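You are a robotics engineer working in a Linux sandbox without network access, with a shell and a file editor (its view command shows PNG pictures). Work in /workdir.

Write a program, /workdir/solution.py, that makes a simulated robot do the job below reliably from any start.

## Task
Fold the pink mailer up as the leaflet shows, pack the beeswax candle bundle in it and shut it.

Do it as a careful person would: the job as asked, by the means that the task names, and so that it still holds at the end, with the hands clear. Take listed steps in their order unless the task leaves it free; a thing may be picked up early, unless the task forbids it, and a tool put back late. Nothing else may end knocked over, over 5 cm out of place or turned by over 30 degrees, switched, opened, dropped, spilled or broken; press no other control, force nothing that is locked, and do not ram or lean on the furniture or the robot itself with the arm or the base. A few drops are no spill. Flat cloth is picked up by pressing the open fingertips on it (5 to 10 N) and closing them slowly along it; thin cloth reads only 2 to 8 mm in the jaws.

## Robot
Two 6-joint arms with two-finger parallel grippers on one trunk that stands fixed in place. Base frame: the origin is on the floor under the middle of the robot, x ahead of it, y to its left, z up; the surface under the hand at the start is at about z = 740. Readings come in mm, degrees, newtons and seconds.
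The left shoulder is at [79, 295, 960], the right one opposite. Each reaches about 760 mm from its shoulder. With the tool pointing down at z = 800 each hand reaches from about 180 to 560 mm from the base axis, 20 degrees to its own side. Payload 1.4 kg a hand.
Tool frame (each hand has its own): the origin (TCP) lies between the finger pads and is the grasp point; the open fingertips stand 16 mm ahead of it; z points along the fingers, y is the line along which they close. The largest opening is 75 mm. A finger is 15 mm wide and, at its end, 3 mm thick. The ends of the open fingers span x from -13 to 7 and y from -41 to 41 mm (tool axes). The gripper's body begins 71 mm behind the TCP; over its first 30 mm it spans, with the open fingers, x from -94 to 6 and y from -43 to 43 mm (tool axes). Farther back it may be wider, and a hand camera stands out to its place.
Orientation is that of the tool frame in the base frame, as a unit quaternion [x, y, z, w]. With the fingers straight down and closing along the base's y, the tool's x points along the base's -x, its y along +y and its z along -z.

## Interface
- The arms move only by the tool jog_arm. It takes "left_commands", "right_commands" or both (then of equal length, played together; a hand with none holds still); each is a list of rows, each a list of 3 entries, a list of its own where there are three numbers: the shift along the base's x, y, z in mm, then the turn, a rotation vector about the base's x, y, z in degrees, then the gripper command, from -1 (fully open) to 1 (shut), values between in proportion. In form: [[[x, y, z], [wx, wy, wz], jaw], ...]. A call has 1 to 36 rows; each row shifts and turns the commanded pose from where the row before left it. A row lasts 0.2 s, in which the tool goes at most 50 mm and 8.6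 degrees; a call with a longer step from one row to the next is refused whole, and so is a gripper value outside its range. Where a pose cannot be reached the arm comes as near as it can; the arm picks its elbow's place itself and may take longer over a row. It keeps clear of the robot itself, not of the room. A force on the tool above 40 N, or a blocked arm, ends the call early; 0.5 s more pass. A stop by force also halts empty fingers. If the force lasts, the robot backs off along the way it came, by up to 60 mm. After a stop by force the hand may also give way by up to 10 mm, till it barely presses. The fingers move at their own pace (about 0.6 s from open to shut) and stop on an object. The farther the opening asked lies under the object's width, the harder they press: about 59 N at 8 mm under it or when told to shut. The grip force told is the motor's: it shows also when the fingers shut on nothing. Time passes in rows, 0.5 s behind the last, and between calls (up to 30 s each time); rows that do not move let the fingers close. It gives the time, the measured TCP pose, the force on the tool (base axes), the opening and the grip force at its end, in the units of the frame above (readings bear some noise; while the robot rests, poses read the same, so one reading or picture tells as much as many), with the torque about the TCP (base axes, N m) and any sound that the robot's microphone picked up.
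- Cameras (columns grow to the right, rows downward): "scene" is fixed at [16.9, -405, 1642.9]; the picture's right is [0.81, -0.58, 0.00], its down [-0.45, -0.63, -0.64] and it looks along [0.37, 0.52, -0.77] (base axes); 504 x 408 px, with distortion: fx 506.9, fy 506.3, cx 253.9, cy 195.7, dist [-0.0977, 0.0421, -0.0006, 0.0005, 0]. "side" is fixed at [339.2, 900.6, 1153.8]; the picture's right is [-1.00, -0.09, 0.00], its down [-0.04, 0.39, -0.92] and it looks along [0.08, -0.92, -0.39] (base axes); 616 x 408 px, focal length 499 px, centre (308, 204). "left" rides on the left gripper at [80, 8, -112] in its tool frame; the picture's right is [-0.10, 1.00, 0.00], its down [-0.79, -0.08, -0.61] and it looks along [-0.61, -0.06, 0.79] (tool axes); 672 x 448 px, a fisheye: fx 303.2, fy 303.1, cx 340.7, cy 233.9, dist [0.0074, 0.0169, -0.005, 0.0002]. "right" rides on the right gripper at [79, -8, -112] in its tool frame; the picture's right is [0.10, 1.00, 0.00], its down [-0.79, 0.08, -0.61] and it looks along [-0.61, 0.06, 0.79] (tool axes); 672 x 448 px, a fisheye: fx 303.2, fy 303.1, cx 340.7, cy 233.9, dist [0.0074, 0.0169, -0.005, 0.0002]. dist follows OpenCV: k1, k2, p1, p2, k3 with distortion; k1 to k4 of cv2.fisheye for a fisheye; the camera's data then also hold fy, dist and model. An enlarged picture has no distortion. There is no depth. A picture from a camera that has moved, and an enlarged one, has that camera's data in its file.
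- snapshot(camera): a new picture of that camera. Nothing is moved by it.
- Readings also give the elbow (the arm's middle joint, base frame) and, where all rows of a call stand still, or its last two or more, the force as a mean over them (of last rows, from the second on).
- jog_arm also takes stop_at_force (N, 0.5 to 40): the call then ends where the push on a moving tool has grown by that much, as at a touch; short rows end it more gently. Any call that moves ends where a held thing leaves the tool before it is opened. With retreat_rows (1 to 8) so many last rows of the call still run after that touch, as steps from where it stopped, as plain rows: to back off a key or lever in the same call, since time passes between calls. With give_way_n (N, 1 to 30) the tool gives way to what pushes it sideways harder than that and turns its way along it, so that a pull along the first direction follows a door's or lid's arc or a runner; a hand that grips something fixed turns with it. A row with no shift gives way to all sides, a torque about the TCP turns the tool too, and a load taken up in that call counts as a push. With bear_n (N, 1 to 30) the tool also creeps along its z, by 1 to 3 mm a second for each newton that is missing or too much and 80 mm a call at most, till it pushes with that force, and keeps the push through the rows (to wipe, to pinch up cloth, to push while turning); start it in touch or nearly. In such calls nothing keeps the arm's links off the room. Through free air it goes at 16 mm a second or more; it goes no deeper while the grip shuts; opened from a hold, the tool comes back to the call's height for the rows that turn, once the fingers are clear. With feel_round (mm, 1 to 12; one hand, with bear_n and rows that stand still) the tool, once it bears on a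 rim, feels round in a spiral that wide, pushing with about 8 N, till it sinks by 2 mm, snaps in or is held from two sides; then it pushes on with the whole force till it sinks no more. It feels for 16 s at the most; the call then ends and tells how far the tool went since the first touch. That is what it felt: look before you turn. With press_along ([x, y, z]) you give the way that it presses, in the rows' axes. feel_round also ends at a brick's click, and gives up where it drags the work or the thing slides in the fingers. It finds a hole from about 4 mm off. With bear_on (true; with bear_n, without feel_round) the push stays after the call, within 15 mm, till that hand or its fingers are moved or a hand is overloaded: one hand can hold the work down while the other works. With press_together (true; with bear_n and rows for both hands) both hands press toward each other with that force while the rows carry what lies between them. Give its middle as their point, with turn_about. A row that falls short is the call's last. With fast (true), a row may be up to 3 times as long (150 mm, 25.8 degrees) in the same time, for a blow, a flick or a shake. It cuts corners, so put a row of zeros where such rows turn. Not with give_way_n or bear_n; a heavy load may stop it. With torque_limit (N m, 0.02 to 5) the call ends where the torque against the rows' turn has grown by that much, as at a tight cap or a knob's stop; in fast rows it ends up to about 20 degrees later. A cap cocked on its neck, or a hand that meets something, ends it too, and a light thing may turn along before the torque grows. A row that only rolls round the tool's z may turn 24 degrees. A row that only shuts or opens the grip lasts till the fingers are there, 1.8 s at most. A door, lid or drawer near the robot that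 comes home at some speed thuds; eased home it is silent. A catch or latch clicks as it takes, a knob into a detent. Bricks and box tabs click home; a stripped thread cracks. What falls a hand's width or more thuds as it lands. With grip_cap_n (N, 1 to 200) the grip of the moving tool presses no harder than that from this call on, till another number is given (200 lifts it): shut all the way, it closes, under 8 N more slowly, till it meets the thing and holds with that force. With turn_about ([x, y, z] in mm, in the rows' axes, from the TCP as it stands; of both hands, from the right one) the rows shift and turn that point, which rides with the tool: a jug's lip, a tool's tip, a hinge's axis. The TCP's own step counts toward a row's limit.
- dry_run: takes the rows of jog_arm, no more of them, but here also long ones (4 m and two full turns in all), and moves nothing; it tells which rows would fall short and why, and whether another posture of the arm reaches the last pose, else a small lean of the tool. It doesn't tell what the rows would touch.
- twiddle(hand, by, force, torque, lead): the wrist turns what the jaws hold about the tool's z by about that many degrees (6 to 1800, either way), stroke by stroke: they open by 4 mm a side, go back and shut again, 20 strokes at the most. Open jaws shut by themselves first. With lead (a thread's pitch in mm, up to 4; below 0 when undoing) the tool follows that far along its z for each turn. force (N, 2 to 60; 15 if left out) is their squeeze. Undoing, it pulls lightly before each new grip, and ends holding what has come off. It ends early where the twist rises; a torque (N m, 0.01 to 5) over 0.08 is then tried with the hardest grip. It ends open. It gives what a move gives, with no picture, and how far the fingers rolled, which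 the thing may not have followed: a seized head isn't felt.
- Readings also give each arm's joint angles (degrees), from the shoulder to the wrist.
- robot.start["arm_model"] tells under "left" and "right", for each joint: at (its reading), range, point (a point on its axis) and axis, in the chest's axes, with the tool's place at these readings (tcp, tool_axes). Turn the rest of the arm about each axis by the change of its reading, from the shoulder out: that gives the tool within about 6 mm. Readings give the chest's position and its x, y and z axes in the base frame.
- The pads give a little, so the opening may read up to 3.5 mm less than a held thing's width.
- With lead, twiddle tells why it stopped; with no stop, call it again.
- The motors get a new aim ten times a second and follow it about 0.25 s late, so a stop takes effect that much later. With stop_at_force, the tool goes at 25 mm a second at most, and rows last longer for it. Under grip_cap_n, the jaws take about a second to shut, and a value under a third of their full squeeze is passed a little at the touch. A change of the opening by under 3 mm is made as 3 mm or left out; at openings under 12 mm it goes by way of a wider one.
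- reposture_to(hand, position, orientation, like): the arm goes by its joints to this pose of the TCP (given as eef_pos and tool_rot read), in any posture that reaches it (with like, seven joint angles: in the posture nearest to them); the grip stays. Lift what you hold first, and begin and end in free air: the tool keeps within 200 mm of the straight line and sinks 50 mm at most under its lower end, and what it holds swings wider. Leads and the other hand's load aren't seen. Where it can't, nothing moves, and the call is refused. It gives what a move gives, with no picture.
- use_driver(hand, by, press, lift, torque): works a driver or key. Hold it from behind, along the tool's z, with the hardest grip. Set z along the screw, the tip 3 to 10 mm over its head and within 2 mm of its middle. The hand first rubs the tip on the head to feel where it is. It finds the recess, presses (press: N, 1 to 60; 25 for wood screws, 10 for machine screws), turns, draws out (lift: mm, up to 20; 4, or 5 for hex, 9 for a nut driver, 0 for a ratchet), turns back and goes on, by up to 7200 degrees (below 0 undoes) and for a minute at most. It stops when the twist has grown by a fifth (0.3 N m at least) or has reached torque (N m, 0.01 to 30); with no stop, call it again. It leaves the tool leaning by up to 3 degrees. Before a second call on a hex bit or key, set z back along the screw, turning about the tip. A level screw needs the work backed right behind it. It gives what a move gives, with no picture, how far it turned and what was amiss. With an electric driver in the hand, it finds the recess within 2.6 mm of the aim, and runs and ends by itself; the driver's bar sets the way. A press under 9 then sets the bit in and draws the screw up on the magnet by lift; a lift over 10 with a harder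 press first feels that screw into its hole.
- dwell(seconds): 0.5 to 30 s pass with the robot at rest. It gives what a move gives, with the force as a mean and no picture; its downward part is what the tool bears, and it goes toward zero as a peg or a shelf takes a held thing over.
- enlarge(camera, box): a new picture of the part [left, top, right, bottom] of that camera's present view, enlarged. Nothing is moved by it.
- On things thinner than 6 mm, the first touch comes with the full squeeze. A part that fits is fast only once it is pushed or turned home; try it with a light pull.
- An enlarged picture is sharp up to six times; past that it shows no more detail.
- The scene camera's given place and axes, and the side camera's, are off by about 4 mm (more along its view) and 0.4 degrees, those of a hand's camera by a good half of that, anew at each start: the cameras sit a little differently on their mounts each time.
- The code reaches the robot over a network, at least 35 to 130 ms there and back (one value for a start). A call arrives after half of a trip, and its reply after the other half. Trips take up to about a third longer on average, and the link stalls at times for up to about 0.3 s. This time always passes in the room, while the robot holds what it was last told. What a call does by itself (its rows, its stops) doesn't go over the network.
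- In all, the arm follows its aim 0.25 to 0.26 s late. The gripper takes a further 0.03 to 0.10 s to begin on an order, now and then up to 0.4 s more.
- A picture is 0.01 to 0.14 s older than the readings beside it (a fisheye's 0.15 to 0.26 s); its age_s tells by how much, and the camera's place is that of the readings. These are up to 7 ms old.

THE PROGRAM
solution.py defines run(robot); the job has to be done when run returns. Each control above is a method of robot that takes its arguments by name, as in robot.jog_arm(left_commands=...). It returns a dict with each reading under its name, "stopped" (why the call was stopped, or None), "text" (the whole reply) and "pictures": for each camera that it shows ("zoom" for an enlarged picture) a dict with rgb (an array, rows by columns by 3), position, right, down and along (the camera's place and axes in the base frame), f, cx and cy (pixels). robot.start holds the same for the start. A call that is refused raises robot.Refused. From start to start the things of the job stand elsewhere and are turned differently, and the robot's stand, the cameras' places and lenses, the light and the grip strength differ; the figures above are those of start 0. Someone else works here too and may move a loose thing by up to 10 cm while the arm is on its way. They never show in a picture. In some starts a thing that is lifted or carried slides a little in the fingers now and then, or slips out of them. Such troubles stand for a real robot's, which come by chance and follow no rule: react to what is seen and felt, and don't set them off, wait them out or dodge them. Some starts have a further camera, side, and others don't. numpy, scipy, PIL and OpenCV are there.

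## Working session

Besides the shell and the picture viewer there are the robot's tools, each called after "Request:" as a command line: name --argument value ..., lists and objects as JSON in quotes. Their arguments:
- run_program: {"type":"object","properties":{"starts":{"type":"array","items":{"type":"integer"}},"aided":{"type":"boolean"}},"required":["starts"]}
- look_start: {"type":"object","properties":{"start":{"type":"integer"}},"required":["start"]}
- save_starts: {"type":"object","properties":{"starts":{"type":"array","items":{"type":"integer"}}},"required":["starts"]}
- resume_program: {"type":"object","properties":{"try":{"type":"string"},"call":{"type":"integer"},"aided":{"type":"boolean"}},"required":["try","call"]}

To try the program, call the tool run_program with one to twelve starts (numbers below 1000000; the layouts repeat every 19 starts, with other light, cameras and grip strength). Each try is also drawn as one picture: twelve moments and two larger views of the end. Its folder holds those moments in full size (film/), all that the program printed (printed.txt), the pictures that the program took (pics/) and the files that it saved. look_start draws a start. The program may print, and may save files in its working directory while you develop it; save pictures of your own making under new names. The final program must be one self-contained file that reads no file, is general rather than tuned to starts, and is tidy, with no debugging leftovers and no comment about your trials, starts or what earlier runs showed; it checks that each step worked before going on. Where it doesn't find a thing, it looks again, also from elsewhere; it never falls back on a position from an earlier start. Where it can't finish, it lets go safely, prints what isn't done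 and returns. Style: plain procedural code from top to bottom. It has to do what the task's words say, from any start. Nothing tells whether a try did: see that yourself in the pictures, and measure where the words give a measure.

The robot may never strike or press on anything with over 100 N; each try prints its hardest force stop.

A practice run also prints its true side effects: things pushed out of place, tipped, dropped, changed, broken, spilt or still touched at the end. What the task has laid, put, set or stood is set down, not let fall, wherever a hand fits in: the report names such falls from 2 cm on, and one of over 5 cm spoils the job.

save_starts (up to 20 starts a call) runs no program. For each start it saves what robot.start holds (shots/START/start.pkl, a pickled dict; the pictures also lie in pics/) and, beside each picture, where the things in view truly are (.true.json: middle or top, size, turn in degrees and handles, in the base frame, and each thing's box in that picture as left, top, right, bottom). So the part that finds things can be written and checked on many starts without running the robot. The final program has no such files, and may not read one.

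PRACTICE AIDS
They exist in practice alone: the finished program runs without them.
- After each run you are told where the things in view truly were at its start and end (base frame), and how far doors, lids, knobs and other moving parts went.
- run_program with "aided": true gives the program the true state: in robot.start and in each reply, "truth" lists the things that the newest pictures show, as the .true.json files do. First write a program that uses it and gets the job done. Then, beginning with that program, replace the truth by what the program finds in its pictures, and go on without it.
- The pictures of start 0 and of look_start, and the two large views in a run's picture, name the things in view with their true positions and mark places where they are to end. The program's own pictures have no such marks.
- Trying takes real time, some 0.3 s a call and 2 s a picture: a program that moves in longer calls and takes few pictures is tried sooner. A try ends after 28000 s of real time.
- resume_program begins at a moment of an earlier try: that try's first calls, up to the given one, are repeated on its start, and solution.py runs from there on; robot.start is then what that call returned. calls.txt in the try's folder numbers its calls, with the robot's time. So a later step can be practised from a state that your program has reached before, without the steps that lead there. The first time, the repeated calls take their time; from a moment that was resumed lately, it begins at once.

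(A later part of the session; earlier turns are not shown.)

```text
truly, parts that move: pink mailer left front ear turns from 90 (shut) to 0 (open) degrees: -0 at the start, -27.8 to 149 on the way, 69 at the end; pink mailer left outer wall turns from 90 (shut) to 0 (open) degrees: -0 at the start, -0.1 to 90.7 on the way, 6.3 at the end; pink mailer left wall top turns from 90 (shut) to 0 (open) degrees: 0 at the start, -0.1 to 60.5 on the way, 10.8 at the end; pink mailer front wall turns from 90 (shut) to 0 (open) degrees: 0 at the start, 0 to 147.9 on the way, 90.6 at the end; pink mailer left inner wall turns from 90 (shut) to 0 (open) degrees: 0 at the start, -0.1 to 153.9 on the way, 73.6 at the end; pink mailer left back ear turns from 90 (shut) to 0 (open) degrees: 0 at the start, -7.4 to 142.1 on the way, 81.9 at the end; pink mailer back wall turns from 90 (shut) to 0 (open) degrees: -0 at the start, -0.1 to 139.6 on the way, 89.1 at the end; pink mailer right front ear turns from 90 (shut) to 0 (open) degrees: -0 at the start, -27.8 to 145.2 on the way, 89.5 at the end
side2 TROUBLE

start 36: the program ran to its end; ended at 1106 s after 623 calls; force stops 1, the hardest at 40 N; side effects: none; picture: runs/100_start36/film.png
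truly, at the start (base frame, mm): pink mailer middle [321.0, 130.0, 741.0], turned -59.0 degrees; beeswax candle bundle middle [433.0, -94.0, 757.0], turned -164.0 degrees; pink mailer inside top [324.0, 132.0, 743.0], turned -59.0 degrees; pink mailer left outer wall middle [257.0, 234.0, 741.0], turned to -0.0 degrees (shut 90.0, open 0.0); pink mailer front wall middle [253.0, 89.0, 741.0], turned to 0.0 degrees (shut 90.0, open 0.0); pink mailer left front ear middle [194.0, 188.0, 741.0], turned to -0.0 degrees (shut 90.0, open 0.0); pink mailer back wall middle [389.0, 172.0, 741.0], turned to -0.0 degrees (shut 90.0, open 0.0); pink mailer left wall top middle [242.0, 259.0, 741.0], turned to 0.0 degrees (shut 90.0, open 0.0); pink mailer left back ear middle [327.0, 270.0, 741.0], turned to 0.0 degrees (shut 90.0, open 0.0); pink mailer left inner wall middle [228.0, 283.0, 741.0], turned to 0.0 degrees (shut 90.0, open 0.0); pink mailer right outer wall middle [384.0, 26.0, 741.0], turned to -0.0 degrees (shut 90.0, open 0.0); pink mailer lid middle [455.0, 212.0, 741.0], turned to -0.0 degrees (shut 90.0, open 0.0); pink mailer left lid wing middle [403.0, 301.0, 741.0], turned to 0.0 degrees (shut 90.0, open 0.0); pink mailer right front ear middle [314.0, -9.0, 741.0], turned to -0.0 degrees (shut 90.0, open 0.0); pink mailer right back ear middle [448.0, 72.0, 741.0], turned to 0.0 degrees (shut 90.0, open 0.0); pink mailer right wall top middle [399.0, 2.0, 741.0], turned to 0.0 degrees (shut 90.0, open 0.0)
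truly, at the end (base frame, mm): pink mailer middle [376.0, -2.0, 741.0], turned -86.0 degrees; beeswax candle bundle middle [386.0, -7.0, 760.0], turned -88.0 degrees; pink mailer inside top [380.0, -2.0, 743.0], turned -86.0 degrees; pink mailer right wall top middle [382.0, -95.0, 793.0], turned to 84.2 degrees (shut 90.0, open 0.0); pink mailer right front ear middle [352.0, -97.0, 766.0], turned to 89.5 degrees (shut 90.0, open 0.0); pink mailer right outer wall middle [383.0, -98.0, 767.0], turned to 89.5 degrees (shut 90.0, open 0.0); pink mailer right inner wall middle [382.0, -91.0, 768.0], turned to 94.9 degrees (shut 90.0, open 0.0); pink mailer right lid wing middle [382.0, -87.0, 772.0], turned to 88.8 degrees (shut 90.0, open 0.0); pink mailer right back ear middle [412.0, -93.0, 765.0], turned to 89.5 degrees (shut 90.0, open 0.0); pink mailer left wall top middle [370.0, 90.0, 793.0], turned to 85.2 degrees (shut 90.0, open 0.0); pink mailer left outer wall middle [369.0, 94.0, 767.0], turned to 89.5 degrees (shut 90.0, open 0.0); pink mailer left front ear middle [339.0, 88.0, 766.0], turned to 89.5 degrees (shut 90.0, open 0.0); pink mailer left inner wall middle [370.0, 86.0, 768.0], turned to 94.0 degrees (shut 90.0, open 0.0); pink mailer left lid wing middle [370.0, 82.0, 772.0], turned to 88.8 degrees (shut 90.0, open 0.0); pink mailer left back ear middle [400.0, 92.0, 765.0], turned to 89.5 degrees (shut 90.0, open 0.0); pink mailer front wall middle [322.0, -6.0, 767.0], turned to 89.2 degrees (shut 90.0, open 0.0)
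truly, parts that move: pink mailer left outer wall turns from 90 (shut) to 0 (open) degrees: -0 at the start, -0.6 to 90.6 on the way, 89.5 at the end; pink mailer front wall turns from 90 (shut) to 0 (open) degrees: 0 at the start, 0 to 148.1 on the way, 89.2 at the end; pink mailer left front ear turns from 90 (shut) to 0 (open) degrees: -0 at the start, -27.8 to 147.5 on the way, 89.5 at the end; pink mailer back wall turns from 90 (shut) to 0 (open) degrees: -0 at the start, -0.1 to 139.8 on the way, 91.3 at the end; pink mailer left wall top turns from 90 (shut) to 0 (open) degrees: 0 at the start, -0.1 to 98.1 on the way, 85.2 at the end; pink mailer left back ear turns from 90 (shut) to 0 (open) degrees: 0 at the start, -7.6 to 144.4 on the way, 89.5 at the end; pink mailer left inner wall turns from 90 (shut) to 0 (open) degrees: 0 at the start, -0.1 to 108 on the way, 94 at the end; pink mailer right outer wall turns from 90 (shut) to 0 (open) degrees: -0 at the start, -0 to 90.5 on the way, 89.5 at the end

start 105: the program ran to its end; ended at 1289 s after 743 calls; force stops 2, the hardest at 40 N; side effects: none; picture: runs/100_start105/film.png
truly, at the start (base frame, mm): pink mailer middle [328.0, 188.0, 741.0], turned -145.0 degrees; beeswax candle bundle middle [430.0, -204.0, 757.0], turned -38.0 degrees; pink mailer inside top [330.0, 184.0, 743.0], turned -145.0 degrees; pink mailer right lid wing middle [333.0, -1.0, 741.0], turned to 0.0 degrees (shut 90.0, open 0.0); pink mailer right back ear middle [277.0, 57.0, 741.0], turned to 0.0 degrees (shut 90.0, open 0.0); pink mailer right inner wall middle [181.0, 86.0, 741.0], turned to 0.0 degrees (shut 90.0, open 0.0); pink mailer right wall top middle [204.0, 102.0, 741.0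], turned to 0.0 degrees (shut 90.0, open 0.0); pink mailer right outer wall middle [228.0, 118.0, 741.0], turned to -0.0 degrees (shut 90.0, open 0.0); pink mailer lid middle [417.0, 58.0, 741.0], turned to -0.0 degrees (shut 90.0, open 0.0); pink mailer back wall middle [373.0, 122.0, 741.0], turned to -0.0 degrees (shut 90.0, open 0.0); pink mailer tuck flap middle [459.0, -3.0, 741.0], turned to -0.0 degrees (shut 90.0, open 0.0); pink mailer front wall middle [283.0, 253.0, 741.0], turned to 0.0 degrees (shut 90.0, open 0.0); pink mailer right front ear middle [188.0, 186.0, 741.0], turned to -0.0 degrees (shut 90.0, open 0.0); pink mailer left outer wall middle [428.0, 257.0, 741.0], turned to -0.0 degrees (shut 90.0, open 0.0); pink mailer left front ear middle [378.0, 318.0, 741.0], turned to -0.0 degrees (shut 90.0, open 0.0); pink mailer left back ear middle [467.0, 189.0, 741.0], turned to 0.0 degrees (shut 90.0, open 0.0)
truly, at the end (base frame, mm): pink mailer middle [362.0, 6.0, 741.0], turned -89.0 degrees; beeswax candle bundle middle [370.0, 6.0, 760.0], turned 89.0 degrees; pink mailer inside top [366.0, 6.0, 743.0], turned -89.0 degrees; pink mailer right wall top middle [364.0, -87.0, 793.0], turned to 83.7 degrees (shut 90.0, open 0.0); pink mailer right front ear middle [333.0, -87.0, 766.0], turned to 89.5 degrees (shut 90.0, open 0.0); pink mailer right outer wall middle [364.0, -90.0, 767.0], turned to 89.5 degrees (shut 90.0, open 0.0); pink mailer right inner wall middle [364.0, -83.0, 768.0], turned to 95.4 degrees (shut 90.0, open 0.0); pink mailer right lid wing middle [364.0, -79.0, 772.0], turned to 88.8 degrees (shut 90.0, open 0.0); pink mailer right back ear middle [394.0, -86.0, 765.0], turned to 89.5 degrees (shut 90.0, open 0.0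); pink mailer left wall top middle [360.0, 99.0, 793.0], turned to 85.1 degrees (shut 90.0, open 0.0); pink mailer left front ear middle [330.0, 98.0, 766.0], turned to 89.5 degrees (shut 90.0, open 0.0); pink mailer left outer wall middle [360.0, 102.0, 767.0], turned to 89.5 degrees (shut 90.0, open 0.0); pink mailer left inner wall middle [361.0, 95.0, 768.0], turned to 94.0 degrees (shut 90.0, open 0.0); pink mailer left lid wing middle [361.0, 90.0, 772.0], turned to 91.5 degrees (shut 90.0, open 0.0); pink mailer left back ear middle [391.0, 99.0, 765.0], turned to 89.5 degrees (shut 90.0, open 0.0); pink mailer lid middle [363.0, 6.0, 790.0], turned to 91.5 degrees (shut 90.0, open 0.0)
truly, parts that move: pink mailer right lid wing turns from 90 (shut) to 0 (open) degrees: 0 at the start, -0.4 to 149.4 on the way, 88.8 at the end; pink mailer right back ear turns from 90 (shut) to 0 (open) degrees: 0 at the start, -11.1 to 144.2 on the way, 89.5 at the end; pink mailer right inner wall turns from 90 (shut) to 0 (open) degrees: 0 at the start, -0.1 to 112.1 on the way, 95.4 at the end; pink mailer right wall top turns from 90 (shut) to 0 (open) degrees: 0 at the start, -0.1 to 96.3 on the way, 83.7 at the end; pink mailer right outer wall turns from 90 (shut) to 0 (open) degrees: -0 at the start, -5.3 to 90.5 on the way, 89.5 at the end; pink mailer lid turns from 90 (shut) to 0 (open) degrees: -0 at the start, -39.1 to 91.5 on the way, 91.5 at the end; pink mailer back wall turns from 90 (shut) to 0 (open) degrees: -0 at the start, -0.1 to 140.3 on the way, 91 at the end; pink mailer tuck flap turns from 90 (shut) to 0 (open) degrees: -0 at the start, -51.9 to 114.5 on the way, 88 at the end

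start 57: the program ran to its end; ended at 1063 s after 606 calls; force stops 1, the hardest at 40 N; side effects: none; picture: runs/100_start57/film.png
truly, at the start (base frame, mm): pink mailer middle [445.0, 175.0, 741.0], turned -23.0 degrees; beeswax candle bundle middle [310.0, -59.0, 757.0], turned -157.0 degrees; pink mailer inside top [447.0, 179.0, 743.0], turned -23.0 degrees; pink mailer left back ear middle [369.0, 292.0, 741.0], turned to 0.0 degrees (shut 90.0, open 0.0); pink mailer left wall top middle [307.0, 234.0, 741.0], turned to 0.0 degrees (shut 90.0, open 0.0); pink mailer left outer wall middle [333.0, 223.0, 741.0], turned to -0.0 degrees (shut 90.0, open 0.0); pink mailer left inner wall middle [281.0, 245.0, 741.0], turned to 0.0 degrees (shut 90.0, open 0.0); pink mailer left lid wing middle [413.0, 361.0, 741.0], turned to 0.0 degrees (shut 90.0, open 0.0); pink mailer back wall middle [476.0, 248.0, 741.0], turned to -0.0 degrees (shut 90.0, open 0.0); pink mailer left front ear middle [308.0, 149.0, 741.0], turned to -0.0 degrees (shut 90.0, open 0.0); pink mailer lid middle [507.0, 320.0, 741.0], turned to -0.0 degrees (shut 90.0, open 0.0); pink mailer front wall middle [414.0, 102.0, 741.0], turned to 0.0 degrees (shut 90.0, open 0.0); pink mailer tuck flap middle [536.0, 388.0, 741.0], turned to -0.0 degrees (shut 90.0, open 0.0); pink mailer right back ear middle [582.0, 202.0, 741.0], turned to 0.0 degrees (shut 90.0, open 0.0); pink mailer right front ear middle [521.0, 58.0, 741.0], turned to -0.0 degrees (shut 90.0, open 0.0); pink mailer right lid wing middle [602.0, 281.0, 741.0], turned to 0.0 degrees (shut 90.0, open 0.0)
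truly, at the end (base frame, mm): pink mailer middle [389.0, -7.0, 741.0], turned -85.0 degrees; beeswax candle bundle middle [398.0, -15.0, 760.0], turned -87.0 degrees; pink mailer inside top [393.0, -7.0, 743.0], turned -85.0 degrees; pink mailer right wall top middle [398.0, -99.0, 793.0], turned to 84.4 degrees (shut 90.0, open 0.0); pink mailer right front ear middle [367.0, -102.0, 766.0], turned to 89.5 degrees (shut 90.0, open 0.0); pink mailer right outer wall middle [398.0, -103.0, 767.0], turned to 89.5 degrees (shut 90.0, open 0.0); pink mailer right inner wall middle [397.0, -95.0, 768.0], turned to 94.8 degrees (shut 90.0, open 0.0); pink mailer right lid wing middle [397.0, -91.0, 772.0], turned to 88.8 degrees (shut 90.0, open 0.0); pink mailer right back ear middle [428.0, -96.0, 765.0], turned to 89.5 degrees (shut 90.0, open 0.0); pink mailer left wall top middle [380.0, 85.0, 793.0], turned to 82.6 degrees (shut 90.0, open 0.0); pink mailer left outer wall middle [380.0, 89.0, 767.0], turned to 89.5 degrees (shut 90.0, open 0.0); pink mailer left front ear middle [349.0, 82.0, 766.0], turned to 89.5 degrees (shut 90.0, open 0.0); pink mailer left inner wall middle [380.0, 82.0, 768.0], turned to 96.5 degrees (shut 90.0, open 0.0); pink mailer front wall middle [335.0, -12.0, 767.0], turned to 89.2 degrees (shut 90.0, open 0.0); pink mailer left lid wing middle [381.0, 78.0, 772.0], turned to 88.8 degrees (shut 90.0, open 0.0); pink mailer tuck flap middle [338.0, -12.0, 766.0], turned to 88.2 degrees (shut 90.0, open 0.0)
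truly, parts that move: pink mailer left back ear turns from 90 (shut) to 0 (open) degrees: 0 at the start, -7.3 to 144 on the way, 89.5 at the end; pink mailer left wall top turns from 90 (shut) to 0 (open) degrees: 0 at the start, -0.1 to 104.4 on the way, 82.6 at the end; pink mailer left outer wall turns from 90 (shut) to 0 (open) degrees: -0 at the start, -0.1 to 90.5 on the way, 89.5 at the end; pink mailer left inner wall turns from 90 (shut) to 0 (open) degrees: 0 at the start, -0.1 to 111.4 on the way, 96.5 at the end; pink mailer left lid wing turns from 90 (shut) to 0 (open) degrees: 0 at the start, -0.4 to 149.1 on the way, 88.8 at the end; pink mailer back wall turns from 90 (shut) to 0 (open) degrees: -0 at the start, -0 to 139.6 on the way, 91.2 at the end; pink mailer left front ear turns from 90 (shut) to 0 (open) degrees: -0 at the start, -27.8 to 148.9 on the way, 89.5 at the end; pink mailer lid turns from 90 (shut) to 0 (open) degrees: -0 at the start, -40.2 to 91.3 on the way, 91.3 at the end

start 64: the program ran to its end; ended at 2001 s after 994 calls; force stops 3, the hardest at 40 N; side effects: mailer is still touched; picture: runs/100_start64/film.png
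truly, at the start (base frame, mm): pink mailer middle [303.0, -69.0, 741.0], turned -13.0 degrees; beeswax candle bundle middle [368.0, -263.0, 757.0], turned -169.0 degrees; pink mailer inside top [304.0, -65.0, 743.0], turned -13.0 degrees; pink mailer back wall middle [321.0, 8.0, 741.0], turned to -0.0 degrees (shut 90.0, open 0.0); pink mailer left back ear middle [208.0, 33.0, 741.0], turned to 0.0 degrees (shut 90.0, open 0.0); pink mailer left lid wing middle [238.0, 109.0, 741.0], turned to 0.0 degrees (shut 90.0, open 0.0); pink mailer lid middle [338.0, 84.0, 741.0], turned to -0.0 degrees (shut 90.0, open 0.0); pink mailer left outer wall middle [184.0, -42.0, 741.0], turned to -0.0 degrees (shut 90.0, open 0.0); pink mailer tuck flap middle [355.0, 157.0, 741.0], turned to -0.0 degrees (shut 90.0, open 0.0); pink mailer left wall top middle [156.0, -35.0, 741.0], turned to -0.0 degrees (shut 90.0, open 0.0); pink mailer right front ear middle [398.0, -171.0, 741.0], turned to -0.0 degrees (shut 90.0, open 0.0); pink mailer left inner wall middle [129.0, -29.0, 741.0], turned to -0.0 degrees (shut 90.0, open 0.0); pink mailer right lid wing middle [439.0, 62.0, 741.0], turned to 0.0 degrees (shut 90.0, open 0.0); pink mailer right back ear middle [433.0, -19.0, 741.0], turned to 0.0 degrees (shut 90.0, open 0.0); pink mailer front wall middle [285.0, -146.0, 741.0], turned to 0.0 degrees (shut 90.0, open 0.0); pink mailer left front ear middle [172.0, -119.0, 741.0], turned to -0.0 degrees (shut 90.0, open 0.0)
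truly, at the end (base frame, mm): pink mailer middle [373.0, -2.0, 741.0], turned -92.0 degrees; beeswax candle bundle middle [382.0, -347.0, 757.0], turned 180.0 degrees; pink mailer inside top [377.0, -3.0, 743.0], turned -92.0 degrees; pink mailer right lid wing middle [444.0, -108.0, 844.0], turned to 0.2 degrees (shut 90.0, open 0.0); pink mailer left front ear middle [340.0, 94.0, 770.0], turned to 82.6 degrees (shut 90.0, open 0.0); pink mailer front wall middle [313.0, 0.0, 766.0], turned to 78.2 degrees (shut 90.0, open 0.0); pink mailer left back ear middle [414.0, 92.0, 771.0], turned to 81.9 degrees (shut 90.0, open 0.0); pink mailer left outer wall middle [377.0, 119.0, 742.0], turned to 0.5 degrees (shut 90.0, open 0.0); pink mailer back wall middle [433.0, -5.0, 766.0], turned to 75.4 degrees (shut 90.0, open 0.0); pink mailer right back ear middle [407.0, -99.0, 771.0], turned to 83.4 degrees (shut 90.0, open 0.0); pink mailer left wall top middle [378.0, 148.0, 742.0], turned to -0.0 degrees (shut 90.0, open 0.0); pink mailer right inner wall middle [368.0, -132.0, 801.0], turned to 51.6 degrees (shut 90.0, open 0.0); pink mailer lid middle [448.0, -5.0, 843.0], turned to 5.3 degrees (shut 90.0, open 0.0); pink mailer right wall top middle [367.0, -141.0, 775.0], turned to 25.8 degrees (shut 90.0, open 0.0); pink mailer left inner wall middle [379.0, 176.0, 742.0], turned to -0.0 degrees (shut 90.0, open 0.0); pink mailer right outer wall middle [368.0, -119.0, 757.0], turned to 36.3 degrees (shut 90.0, open 0.0)
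truly, parts that move: pink mailer back wall turns from 90 (shut) to 0 (open) degrees: -0 at the start, -0 to 139.6 on the way, 75.4 at the end; pink mailer left back ear turns from 90 (shut) to 0 (open) degrees: 0 at the start, -7.4 to 144.2 on the way, 81.9 at the end; pink mailer left lid wing turns from 90 (shut) to 0 (open) degrees: 0 at the start, -0.2 to 3.6 on the way, 0.4 at the end; pink mailer lid turns from 90 (shut) to 0 (open) degrees: -0 at the start, -0.1 to 17.9 on the way, 5.3 at the end; pink mailer left outer wall turns from 90 (shut) to 0 (open) degrees: -0 at the start, -0 to 1 on the way, 0.5 at the end; pink mailer tuck flap turns from 90 (shut) to 0 (open) degrees: -0 at the start, -48.6 to 87.4 on the way, -7.7 at the end; pink mailer left wall top turns from 90 (shut) to 0 (open) degrees: -0 at the start, -0.1 to -0 on the way, -0 at the end; pink mailer right front ear turns from 90 (shut) to 0 (open) degrees: -0 at the start, -27.2 to 149.2 on the way, 84.5 at the end
side1 TROUBLE
```

```bash
cd /workdir; python3 dev/sides.py 'runs/100_*' | cut -c1-620
```

```text
100_1 r (20,30,11) L70 | up 90/82/9 f87 b81 de 90/82/79 dr 69/110 a69/109 w75/106 CC w80/101 w80/101 se 90/80/99 15 90/85/95
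100_1 l (21,27,12) L71 | up 83/94/11 f88 b88 de 90/99/58 dr 69/109 CC dr 80/101 se 90/80/100 15 90/85/95
100_104 r (11,42,15) L59 | up 85/87/11 f84 b83 de 89/91/68 dr 74/106 a79/100 w80/101 CC w81/99 w81/99 se 90/81/98 15 90/85/96
100_104 l (6,43,15) L62 | up 77/95/10 f89 b89 de 90/99/58 STOP dr 76/104 CC a81/98 w82/98 w83/98 w83/98 se 90/83/96 15 90/85/96
100_105 r (14,34,20) L63 | up 86/86/16 f85 b86 de 88/83/81 dr 70/109 a69/109 w75/105 CC w81/100 w81/100 se 90/81/98 15 90/84/96
100_105 l (13,37,19) L62 | up 88/90/13 f88 b88 de 89/98/60 dr 69/109 a70/109 w72/108 w72/108 w72/108 STOP tr 90/78/102 CC | top 90/81/98 f89 b89 de 90/81/98 dr 83/98 se 90/83/96 15 90/86/95
100_113 r (18,29,15) L68 | up 90/86/9 f85 b84 de 89/94/64 dr 70/108 a70/108 w69/111 w79/102 CC w80/101 se 90/81/98 15 90/84/96
100_113 l (-,19,58) L- (20,11,39) L56 | up 84/13/111 f88 b88 de 90/18/136 dr 56/121 a45/124 w59/121 w60/120 w60/119 se 52/33/77 | top 87/42/108 f89 b89 de 89/42/116 dr 57/120 a49/120 w56/123 w58/121 w59/120 se 52/33/77 | top 87/42/107 f88 b89 de 89/42/117 dr 56/121 a49/121 w55/122 w60/120 w60/119 se 52/34/77 | top 82/6/121 f88 b89 de 89/36/121 dr 58/121 a48/122 w55/122 w60/120 w60/119 se 52/33/77 | top 87/43/108 f89 b89 de 89/41/118 dr 57/121 a48/120 w57/122 w60/119 w60/119 se 52/34/77 | up 13/46/55 f89 b89 de -0/49/83 tr -0/49/83 | top -0/31/85 f90 b89 de 12/16/78 dr 16/78 a16/77 w16/77 w16/77 w16/77 se 6/16/77 
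100_18 r (17,34,16) L70 | up 90/88/10 f86 b84 de 90/97/61 dr 74/105 a76/103 w77/103 w78/102 CC w80/101 se 90/81/98 15 90/85/95
100_18 l (10,41,14) L61 | up 83/94/8 f88 b89 de 89/92/68 dr 69/109 a70/108 w70/109 CC w82/99 w82/99 se 90/82/97 15 90/86/94
100_26 r (21,29,11) L71 | up 90/88/12 f86 b84 de 89/95/64 dr 78/103 a78/101 w79/101 CC w80/100 w80/100 se 90/80/99 15 90/84/96
100_26 l (-,20,51) L- (20,12,37) L59 | up 88/14/106 f88 b88 de 90/18/137 dr 56/121 a47/123 w58/121 w60/120 w60/119 se 52/33/77 | top 88/45/107 f89 b89 de 89/44/114 dr 58/120 a49/120 w57/122 w60/120 w61/119 se 52/34/77 | top 87/50/102 f88 b89 de 90/46/120 dr 58/120 a49/120 w56/122 w60/120 w60/119 se 52/34/77 | top 87/47/104 f88 b89 de 90/43/115 dr 58/120 a50/119 w59/120 w60/119 w60/119 se 52/34/77 | top 87/49/102 f88 b89 de 89/44/113 dr 58/120 a50/120 w54/122 w60/120 w60/119 se 52/34/77 | top 88/32/117 f88 b89 de 90/39/118 dr 56/121 a47/123 w53/123 w59/120 w60/120 se 52/31/77 | top 87/43/107 f88 b90 de 89/42/115 d
100_34 r (14,25,32) L64 | up 89/75/27 f87 b82 de 89/90/68 dr 75/105 a75/104 w75/105 CC w80/100 w80/100 se 90/80/99 15 90/84/96
100_34 l (-,20,53) L- (21,12,38) L59 | up 85/14/109 f88 b88 de 90/19/136 dr 56/121 a46/123 w57/122 w60/120 w61/119 se 52/33/78 | top 88/43/109 f89 b89 de 89/45/116 dr 59/120 a50/119 w57/122 w60/120 w60/120 se 52/33/78 | top 87/49/102 f88 b89 de 89/44/117 dr 59/120 a51/119 w58/121 w60/119 w64/116 se 52/34/78 | top 87/46/104 f88 b89 de 89/45/116 dr 59/120 a51/118 w56/123 w60/119 w61/119 se 52/34/78 | top 87/44/106 f88 b89 de 89/44/115 dr 58/120 a51/118 w58/121 w60/119 w65/115 se 52/35/78 | top 87/51/101 f88 b89 de 89/46/114 dr 60/120 a52/118 w56/123 w61/119 w61/119 se 52/35/78 | top 87/53/99 f88 b89 de 89/45/115 dr
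100_36 r (18,34,14) L65 | up 90/86/11 f88 b84 de 89/93/66 dr 75/106 a76/103 w77/103 CC w80/100 w80/100 se 90/80/99 15 90/85/96
100_36 l (-,5,14) L- (23,14,26) L63 | up 86/80/31 f88 b88 de 89/98/61 dr 80/100 a80/99 CC w80/100 w81/100 w81/100 se 90/81/98 15 90/86/95
100_37 r (18,35,17) L63 | up 89/86/12 f85 b84 de 89/93/64 dr 70/109 a70/109 w76/104 CC w81/99 w81/99 se 90/81/98 15 90/84/96
100_37 l (-,5,14) L- (24,15,27) L63 | up 86/80/33 f88 b88 de 88/78/88 dr 75/105 a76/103 w77/104 CC w81/100 w81/100 se 90/81/98 15 90/84/96
100_51 r (13,42,11) L62 | up 90/86/9 f87 b84 de 89/86/73 dr 78/102 a78/101 w79/101 CC w81/99 w81/99 se 90/81/98 15 90/86/95
100_51 l (-,15,-) L- (17,35,10) L59 | up 79/94/12 f88 b89 de 89/84/81 dr 77/103 CC a80/99 w82/99 w82/98 w82/98 se 90/82/97 15 90/85/96
100_57 r (19,30,12) L70 | up 90/89/7 f86 b85 de 89/85/74 dr 76/104 a78/101 w80/101 CC w80/100 w80/100 se 90/80/99 15 90/84/96
100_57 l (12,42,11) L63 | up 89/93/7 f88 b88 de 90/92/68 dr 77/104 CC a80/99 w81/99 w81/99 w82/99 STOP tr 90/82/98
100_64 r (-,19,59) L- (20,11,40) L55 | up 87/11/104 f87 b83 de 90/26/129 dr 60/119 a50/120 w58/122 w59/120 w59/120 se 52/33/74 | top 88/50/101 f87 b82 de 89/46/113 dr 59/120 a51/118 w58/121 w61/119 w61/119 se 52/34/74 STOP tr 18/49/82 | top 4/37/76 f86 b80 de 6/22/73 tr 6/22/73 | top 0/31/75 f81 b79 de 12/14/69 dr 15/69 a15/69 w15/69 w15/69 w15/69 se 12/15/69 15 0/15/69 | top 9/15/69 f91 b79 de 3/14/63 dr 15/63 a15/63 w15/63 w15/63 w15/63 se 12/15/63 (24,24,73) L24 (24,24,75) L24 | up 68/1/33 f81 b81 de 88/-4/52 dr 26/54 a14/28 w12/15 w14/15 w15/15 se 44/16/41 | up 69/12/20 f81 b81 de 87/7/43 dr 37/47 a31/45 w31/
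```

```bash
cd /workdir; python3 dev/sumlog.py 'runs/100_*' | cut -c1-520; for s in 57 105; do grep -B7 -A3 "passed its" runs/100_start$s/log.txt | cut -c1-230 | tail -12; done
```

```text
start1 |f@4 |c@39 |cb@62 P54 P76 |bring_blank@152 |cal2@184 P1 P5 P10 P51 P70 |raise_front@350 P11 P57 |raise_back@486 |turn_mailer@506 |ears1@572 |fold_ears@644 <click,click> |side1@764 <click,click> |side2@876 |fold_lid_flaps@1030 |pack_bundle@1104 |close_mailer@1191
start18 |f@2 |c@37 |cb@60 P13 P36 P55 |bring_blank@179 |cal2@210 |raise_front@241 P15 P62 |raise_back@375 |turn_mailer@393 |ears1@472 |fold_ears@556 <click,click> |side1@684 <click,click> |side2@803 |fold_lid_flaps@958 |pack_bundle@1027 |close_mailer@1113
start26 |f@4 |c@38 |cb@57 P9 P47 P73 |bring_blank@156 |cal2@187 |raise_front@217 P9 P57 |raise_back@346 |turn_mailer@364 |ears1@428 |fold_ears@499 <click,click> |side1@617 STOPL1287 TROUBLE
start34 |f@3 |c@39 |cb@60 P12 P52 P64 |bring_blank@196 |cal2@227 |raise_front@258 P13 P59 |raise_back@390 |turn_mailer@408 |ears1@487 |fold_ears@572 <click,click> |side1@688 TROUBLE
start36 |f@3 |c@38 |cb@61 P12 Px P72 |bring_blank@190 |cal2@222 |raise_front@254 P14 P61 |raise_back@389 |turn_mailer@408 |ears1@476 |fold_ears@549 <click,click> |side1@671 <click,click> |side2@813 |fold_lid_flaps@971 |pack_bundle@1017 |close_mailer@1106
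start37 |f@2 |c@35 |cb@58 P11 STOPL88 P53 |bring_blank@178 |cal2@209 |raise_front@240 P14 P61 |raise_back@371 |turn_mailer@390 |ears1@467 |fold_ears@538 <click,click> |side1@663 <click,click> |side2@811 |fold_lid_flaps@963 |pack_bundle@1006 |close_mailer@1091
start51 |f@2 |c@36 |cb@58 P53 P72 |bring_blank@159 |cal2@190 P10 P55 |raise_front@285 P53 |raise_back@389 |turn_mailer@407 |ears1@484 |fold_ears@553 <click,click> |side1@671 <click,click> |side2@814 |fold_lid_flaps@965 |pack_bundle@1008 |close_mailer@1092
start57 |f@3 |c@37 |cb@61 P13 P55 |bring_blank@151 |cal2@182 |raise_front@214 P14 P60 |raise_back@352 |turn_mailer@370 |ears1@437 |fold_ears@509 <click,click> |side1@635 <click,click> STOPL741 |side2@783 |fold_lid_flaps@930 |pack_bundle@974 |close_mailer@1063
start64 |f@4 |c@38 |cb@58 Px P51 P76 |bring_blank@182 |cal2@213 |raise_front@243 Px P58 |raise_back@383 |turn_mailer@404 |ears1@470 |fold_ears@541 STOPR784 {locking the right wall: something is in the way of the right hand}x4 STOPL1960 TROUBLE
start104 |f@3 |c@37 |cb@61 STOPL61 P54 P80 |bring_blank@207 |cal2@238 Px P57 |raise_front@354 P16 P59 |raise_back@486 |turn_mailer@506 |ears1@571 |fold_ears@655 <click,click> |side1@773 STOPR847 <click,click> |side2@886 |fold_lid_flaps@1038 |pack_bundle@1101 |close_mailer@1186
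start105 |f@3 |c@37 |cb@59 P54 STOPL98 P77 |bring_blank@189 |cal2@221 P11 P56 |raise_front@320 P53 |raise_back@427 |turn_mailer@446 |ears1@525 |fold_ears@598 <click,click> |side1@718 STOPL820 <click,click> |side2@919 |fold_lid_flaps@1110 |pack_bundle@1202 |close_mailer@1289
start113 |f@2 |c@35 |cb@57 STOPL57 P13 Px P53 |bring_blank@222 |cal2@252 |raise_front@284 P13 P60 |raise_back@415 |turn_mailer@433 |ears1@509 |fold_ears@581 <click,click> |side1@702 {locking the left wall: something is in the way of the left hand} TROUBLE
  !! 735.6 ['stopped in row 4 (left hand): the held thing left the tool; the commanded pose is now the measured one'] [-0.2, 0.3, 1.1] [-1.9, -2.2, 6.7]
[738] wedged: lt=81/11 lo=90/29 li=99/9 ro=90 rt=84 ri=95
e[-3.7 -0.6 0.9] r[ 0.2 1.3 -0.3] F[ 1 -4 2] w11.8 g15
[740] wedged: lt=81/11 lo=90/29 li=99/9 ro=90 rt=84 ri=95
e[-4.9 -0.5 4.5] r[ 0.2 1.4 -0.2] F[ 3 -3 15] w11.8 g14
[741] wedged: lt=82/11 lo=90/29 li=99/9 ro=90 rt=84 ri=95
e[-6.1 -1.9 2.4] r[-0.1 1.7 -0.3] F[ 2 -3 19] w11.8 g15
  !! 742.0 ['stopped in row 2 (left hand): the force on the tool passed its limit at 40 N (the readings are from after the stop); the commanded pose is now the measured one'] [-1.3, 0.3, 5.0] [-2.2, -2.4, 6.3]
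locking the left wall: a move ended early: stopped in row 2 (left hand): the force on the tool passed its limit at 40 N (the readings are from after the stop); the commanded pose is now the measured one
[742] trouble: lbe=90/83 lt=82/11 lo=90/29 li=98/9 lfe=90/86 lid=6 tu=-8? | box [-2 -3  1] -0
  see 62 l lo 90/58(1) lt 82/-0(4) li 97/1(5)
  see 63 r lt 82/60(4) li 97/66(7)
  !! 814.1 ['stopped in row 4 (left hand): the held thing left the tool; the commanded pose is now the measured one'] [-2.7, 4.6, 5.8] [-1.2, -3.7, 6.4]
[816] wedged: ri=96 rt=84 ro=89 lo=90/29 lt=72/12 li=108/12
e[-2.3 1.1 3 ] r[0.2 0.3 0.2] F[-1 -1 6] w10.2 g53
[818] wedged: ri=96 rt=84 ro=89 lo=90/29 lt=72/12 li=108/12
e[-3.5 0.9 6.6] r[0.1 0.1 0.2] F[-1 -2 18] w10.2 g54
[820] wedged: ri=96 rt=84 ro=89 lo=90/29 lt=72/12 li=108/12
e[-6 -1.6 4 ] r[-0.4 0.7 0.1] F[-2 -3 25] w10.2 g52
  !! 820.5 ['stopped in row 2 (left hand): the force on the tool passed its limit at 40 N (the readings are from after the stop); the commanded pose is now the measured one'] [-2.2, 0.0, 5.4] [-2.4, -2.2, 7.0]
locking the left wall: a move ended early: stopped in row 2 (left hand): the force on the tool passed its limit at 40 N (the readings are from after the stop); the commanded pose is now the measured one
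[820] trouble: lid=6 tu=-9? lo=90/29 lfe=90/85 lbe=90/85 lt=78/12 li=102/12 | box [-5 -8  1] -0
  see 70 l lo 90/58(1) lt 78/0(4) li 100/-0(4)
  see 71 r lt 78/61(4) li 100/66(7)
```

```bash
cd /workdir; for s in 104 113 37 105; do grep -B3 -A3 -m1 "passed its" runs/100_start$s/log.txt | cut -c1-200 | grep -v "^fetching\|^folding" ; echo; done; grep -h "^z " runs/09[78]_*/log.txt runs/100_*/log.txt | cut -c1-150 | head -50
```

```text
put e[ 3.3 -2.1 0.8] r[-0.6 -0.8 0.1] F[ 2 -3 0] w50.9 g21
[61] end:  | box [-1  1  1] 0
== clear_bundle call 39
z 2.4   !! 70.1 ['stopped in row 4 (left hand): the force on the tool passed its limit at 40 N (the readings are from after the stop); the commanded pose is now the measured one'] [-1.2, 2.1, 0.6] [0.
[70] trouble:  | box [-14 -11   2] 0
z 2.3 3.0 2.7 e[-5.4 -4.6 0.7] r[-0.4 0.8 0.8] F[ 3 6 11] w0.0 g0

put e[ 0.1 -0.5 1.9] r[0 0.2 0.2] F[-1 1 2] w50.8 g19
[57] end:  | box [ 2 -3  1] 0
== clear_bundle call 35
  !! 68.0 ['stopped in row 1 (left hand): the force on the tool passed its limit at 40 N (the readings are from after the stop); the commanded pose is now the measured one'] [-1.3, -1.2, 6.0] [0.1, 0.
[68] trouble:  | box [ 1 -5  1] 1
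w17.3,g15 2g15 6g14 10g13 14g11 19g10 23g15 28g12 32g10 33g5 13g0 a13 e[-2.2 5.5 -4.5] r[ 0.7 0.3 -1 ] F[-1 -5 17] w38.0 g0

== clear_bundle call 35
w15.8,g14 2g14 6g14 10g12 14g10 18g16 22g14 26g11 30g9 11g0 a11 e[-1.2 5.2 -4.2] r[ 0.7 -0.2 -1 ] F[-1 -7 18] w37.5 g0
[88] pinched: fr=11 | box [2 1 2] 0
  !! 97.5 ['stopped in row 1 (left hand): the force on the tool passed its limit at 40 N (the readings are from after the stop); the commanded pose is now the measured one'] [-1.5, -0.2, 3.7] [0.0, 0.
[98] trouble: fr=11 | box [ 2 -1  1] 0
w14.5,g16 13g15 17g14 21g12 25g10 29g12 33g10 37g9 35g15 38g12 41g12 44g12 47g12 50g12 53g11 a53 e[-3.6 -3.5 -2.9] r[-0.8 0.8 -1 ] F[ -2 -10 17] w46.2 g11

== clear_bundle call 35
w14.7,g14 2g13 6g13 10g12 14g11 19g15 22g13 27g10 31g10 35g10 36g7 33g7 36g12 39g12 42g11 45g11 48g12 51g12 54g11 a54 e[ 4.9 2.4 -1.6] r[ 0.6 -1.1 0.4] F[ 9 -3 17] w45.1 g12
[98] pinched: rbe=27 | box [ 3 -9  2] 1
  !! 106.5 ['stopped in row 9 (left hand): the force on the tool passed its limit at 40 N (the readings are from after the stop); the commanded pose is now the measured one'] [-2.6, 1.7, 4.3] [0.1, -0
[106] trouble: rbe=37/28 | box [-1 -9  2] 2
w15.1,g11 29g9 34g12 62g0 a77 e[-15.6  0.6 -0.3] r[-0.1 2.5 -0.6] F[ 3 -4 23] w28.6 g0

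z 3.2 4.0 4.0 e[-7.9 -5.7 2 ] r[-1  2.2 0.6] F[ 3 5 10] w0.0 g42
z 1.0 2.6 2.3 e[-10 -11.6  0.3] r[-2.4 2.1 -0.5] F[ 2 8 10] w0.0 g41
z 4.7 4.1 4.3 e[ 2 17.5 2.3] r[ 3.3 0.5 -0 ] F[ 1 3 12] w0.0 g40
z 3.3   !! 85.1 ['stopped in row 5 (left hand): the arm was blocked (hand on something outside); the commanded pose is now the measured one'] [-0.6, 1
z 2.7 2.8 2.5 e[-2.5 -8.9 0.5] r[-1.2 0.8 0.1] F[2 8 9] w0.0 g39
z 1.2 1.6 1.4 e[ -1.8 -10.2 -0.6] r[-1.5 0.9 0.2] F[ 2 7 10] w0.0 g39
z 1.7 2.5 2.1 e[5 9.5 0.1] r[ 2 -0.8 0.7] F[-7 -2 12] w0.0 g44
z 2.7 3.6 3.3 e[ -6.8 -10.1  1.3] r[-1.8 2.2 0.1] F[4 5 9] w0.0 g34
z 1.0 3.2 2.7 e[-11.4 -11.6  0.7] r[-2.4 2.3 -0.4] F[ 2 7 10] w0.0 g38
z 1.4 2.1 1.8 e[ 3.5 9.3 -0.2] r[ 1.9 -0.7 0.7] F[-8 -2 12] w0.0 g42
z 2.4   !! 70.1 ['stopped in row 4 (left hand): the force on the tool passed its limit at 40 N (the readings are from after the stop); the commanded p
z 2.3 3.0 2.7 e[-5.4 -4.6 0.7] r[-0.4 0.8 0.8] F[ 3 6 11] w0.0 g0
z 1.5 2.3 1.9 e[ 5.3 9.3 -0.1] r[ 1.9 -0.8 0.5] F[-7 -2 12] w0.0 g44
z 1.5 3.0 3.4 e[-10.5 -11.4  1.4] r[-2.2 2 -0.3] F[ 1 7 10] w0.0 g39
```

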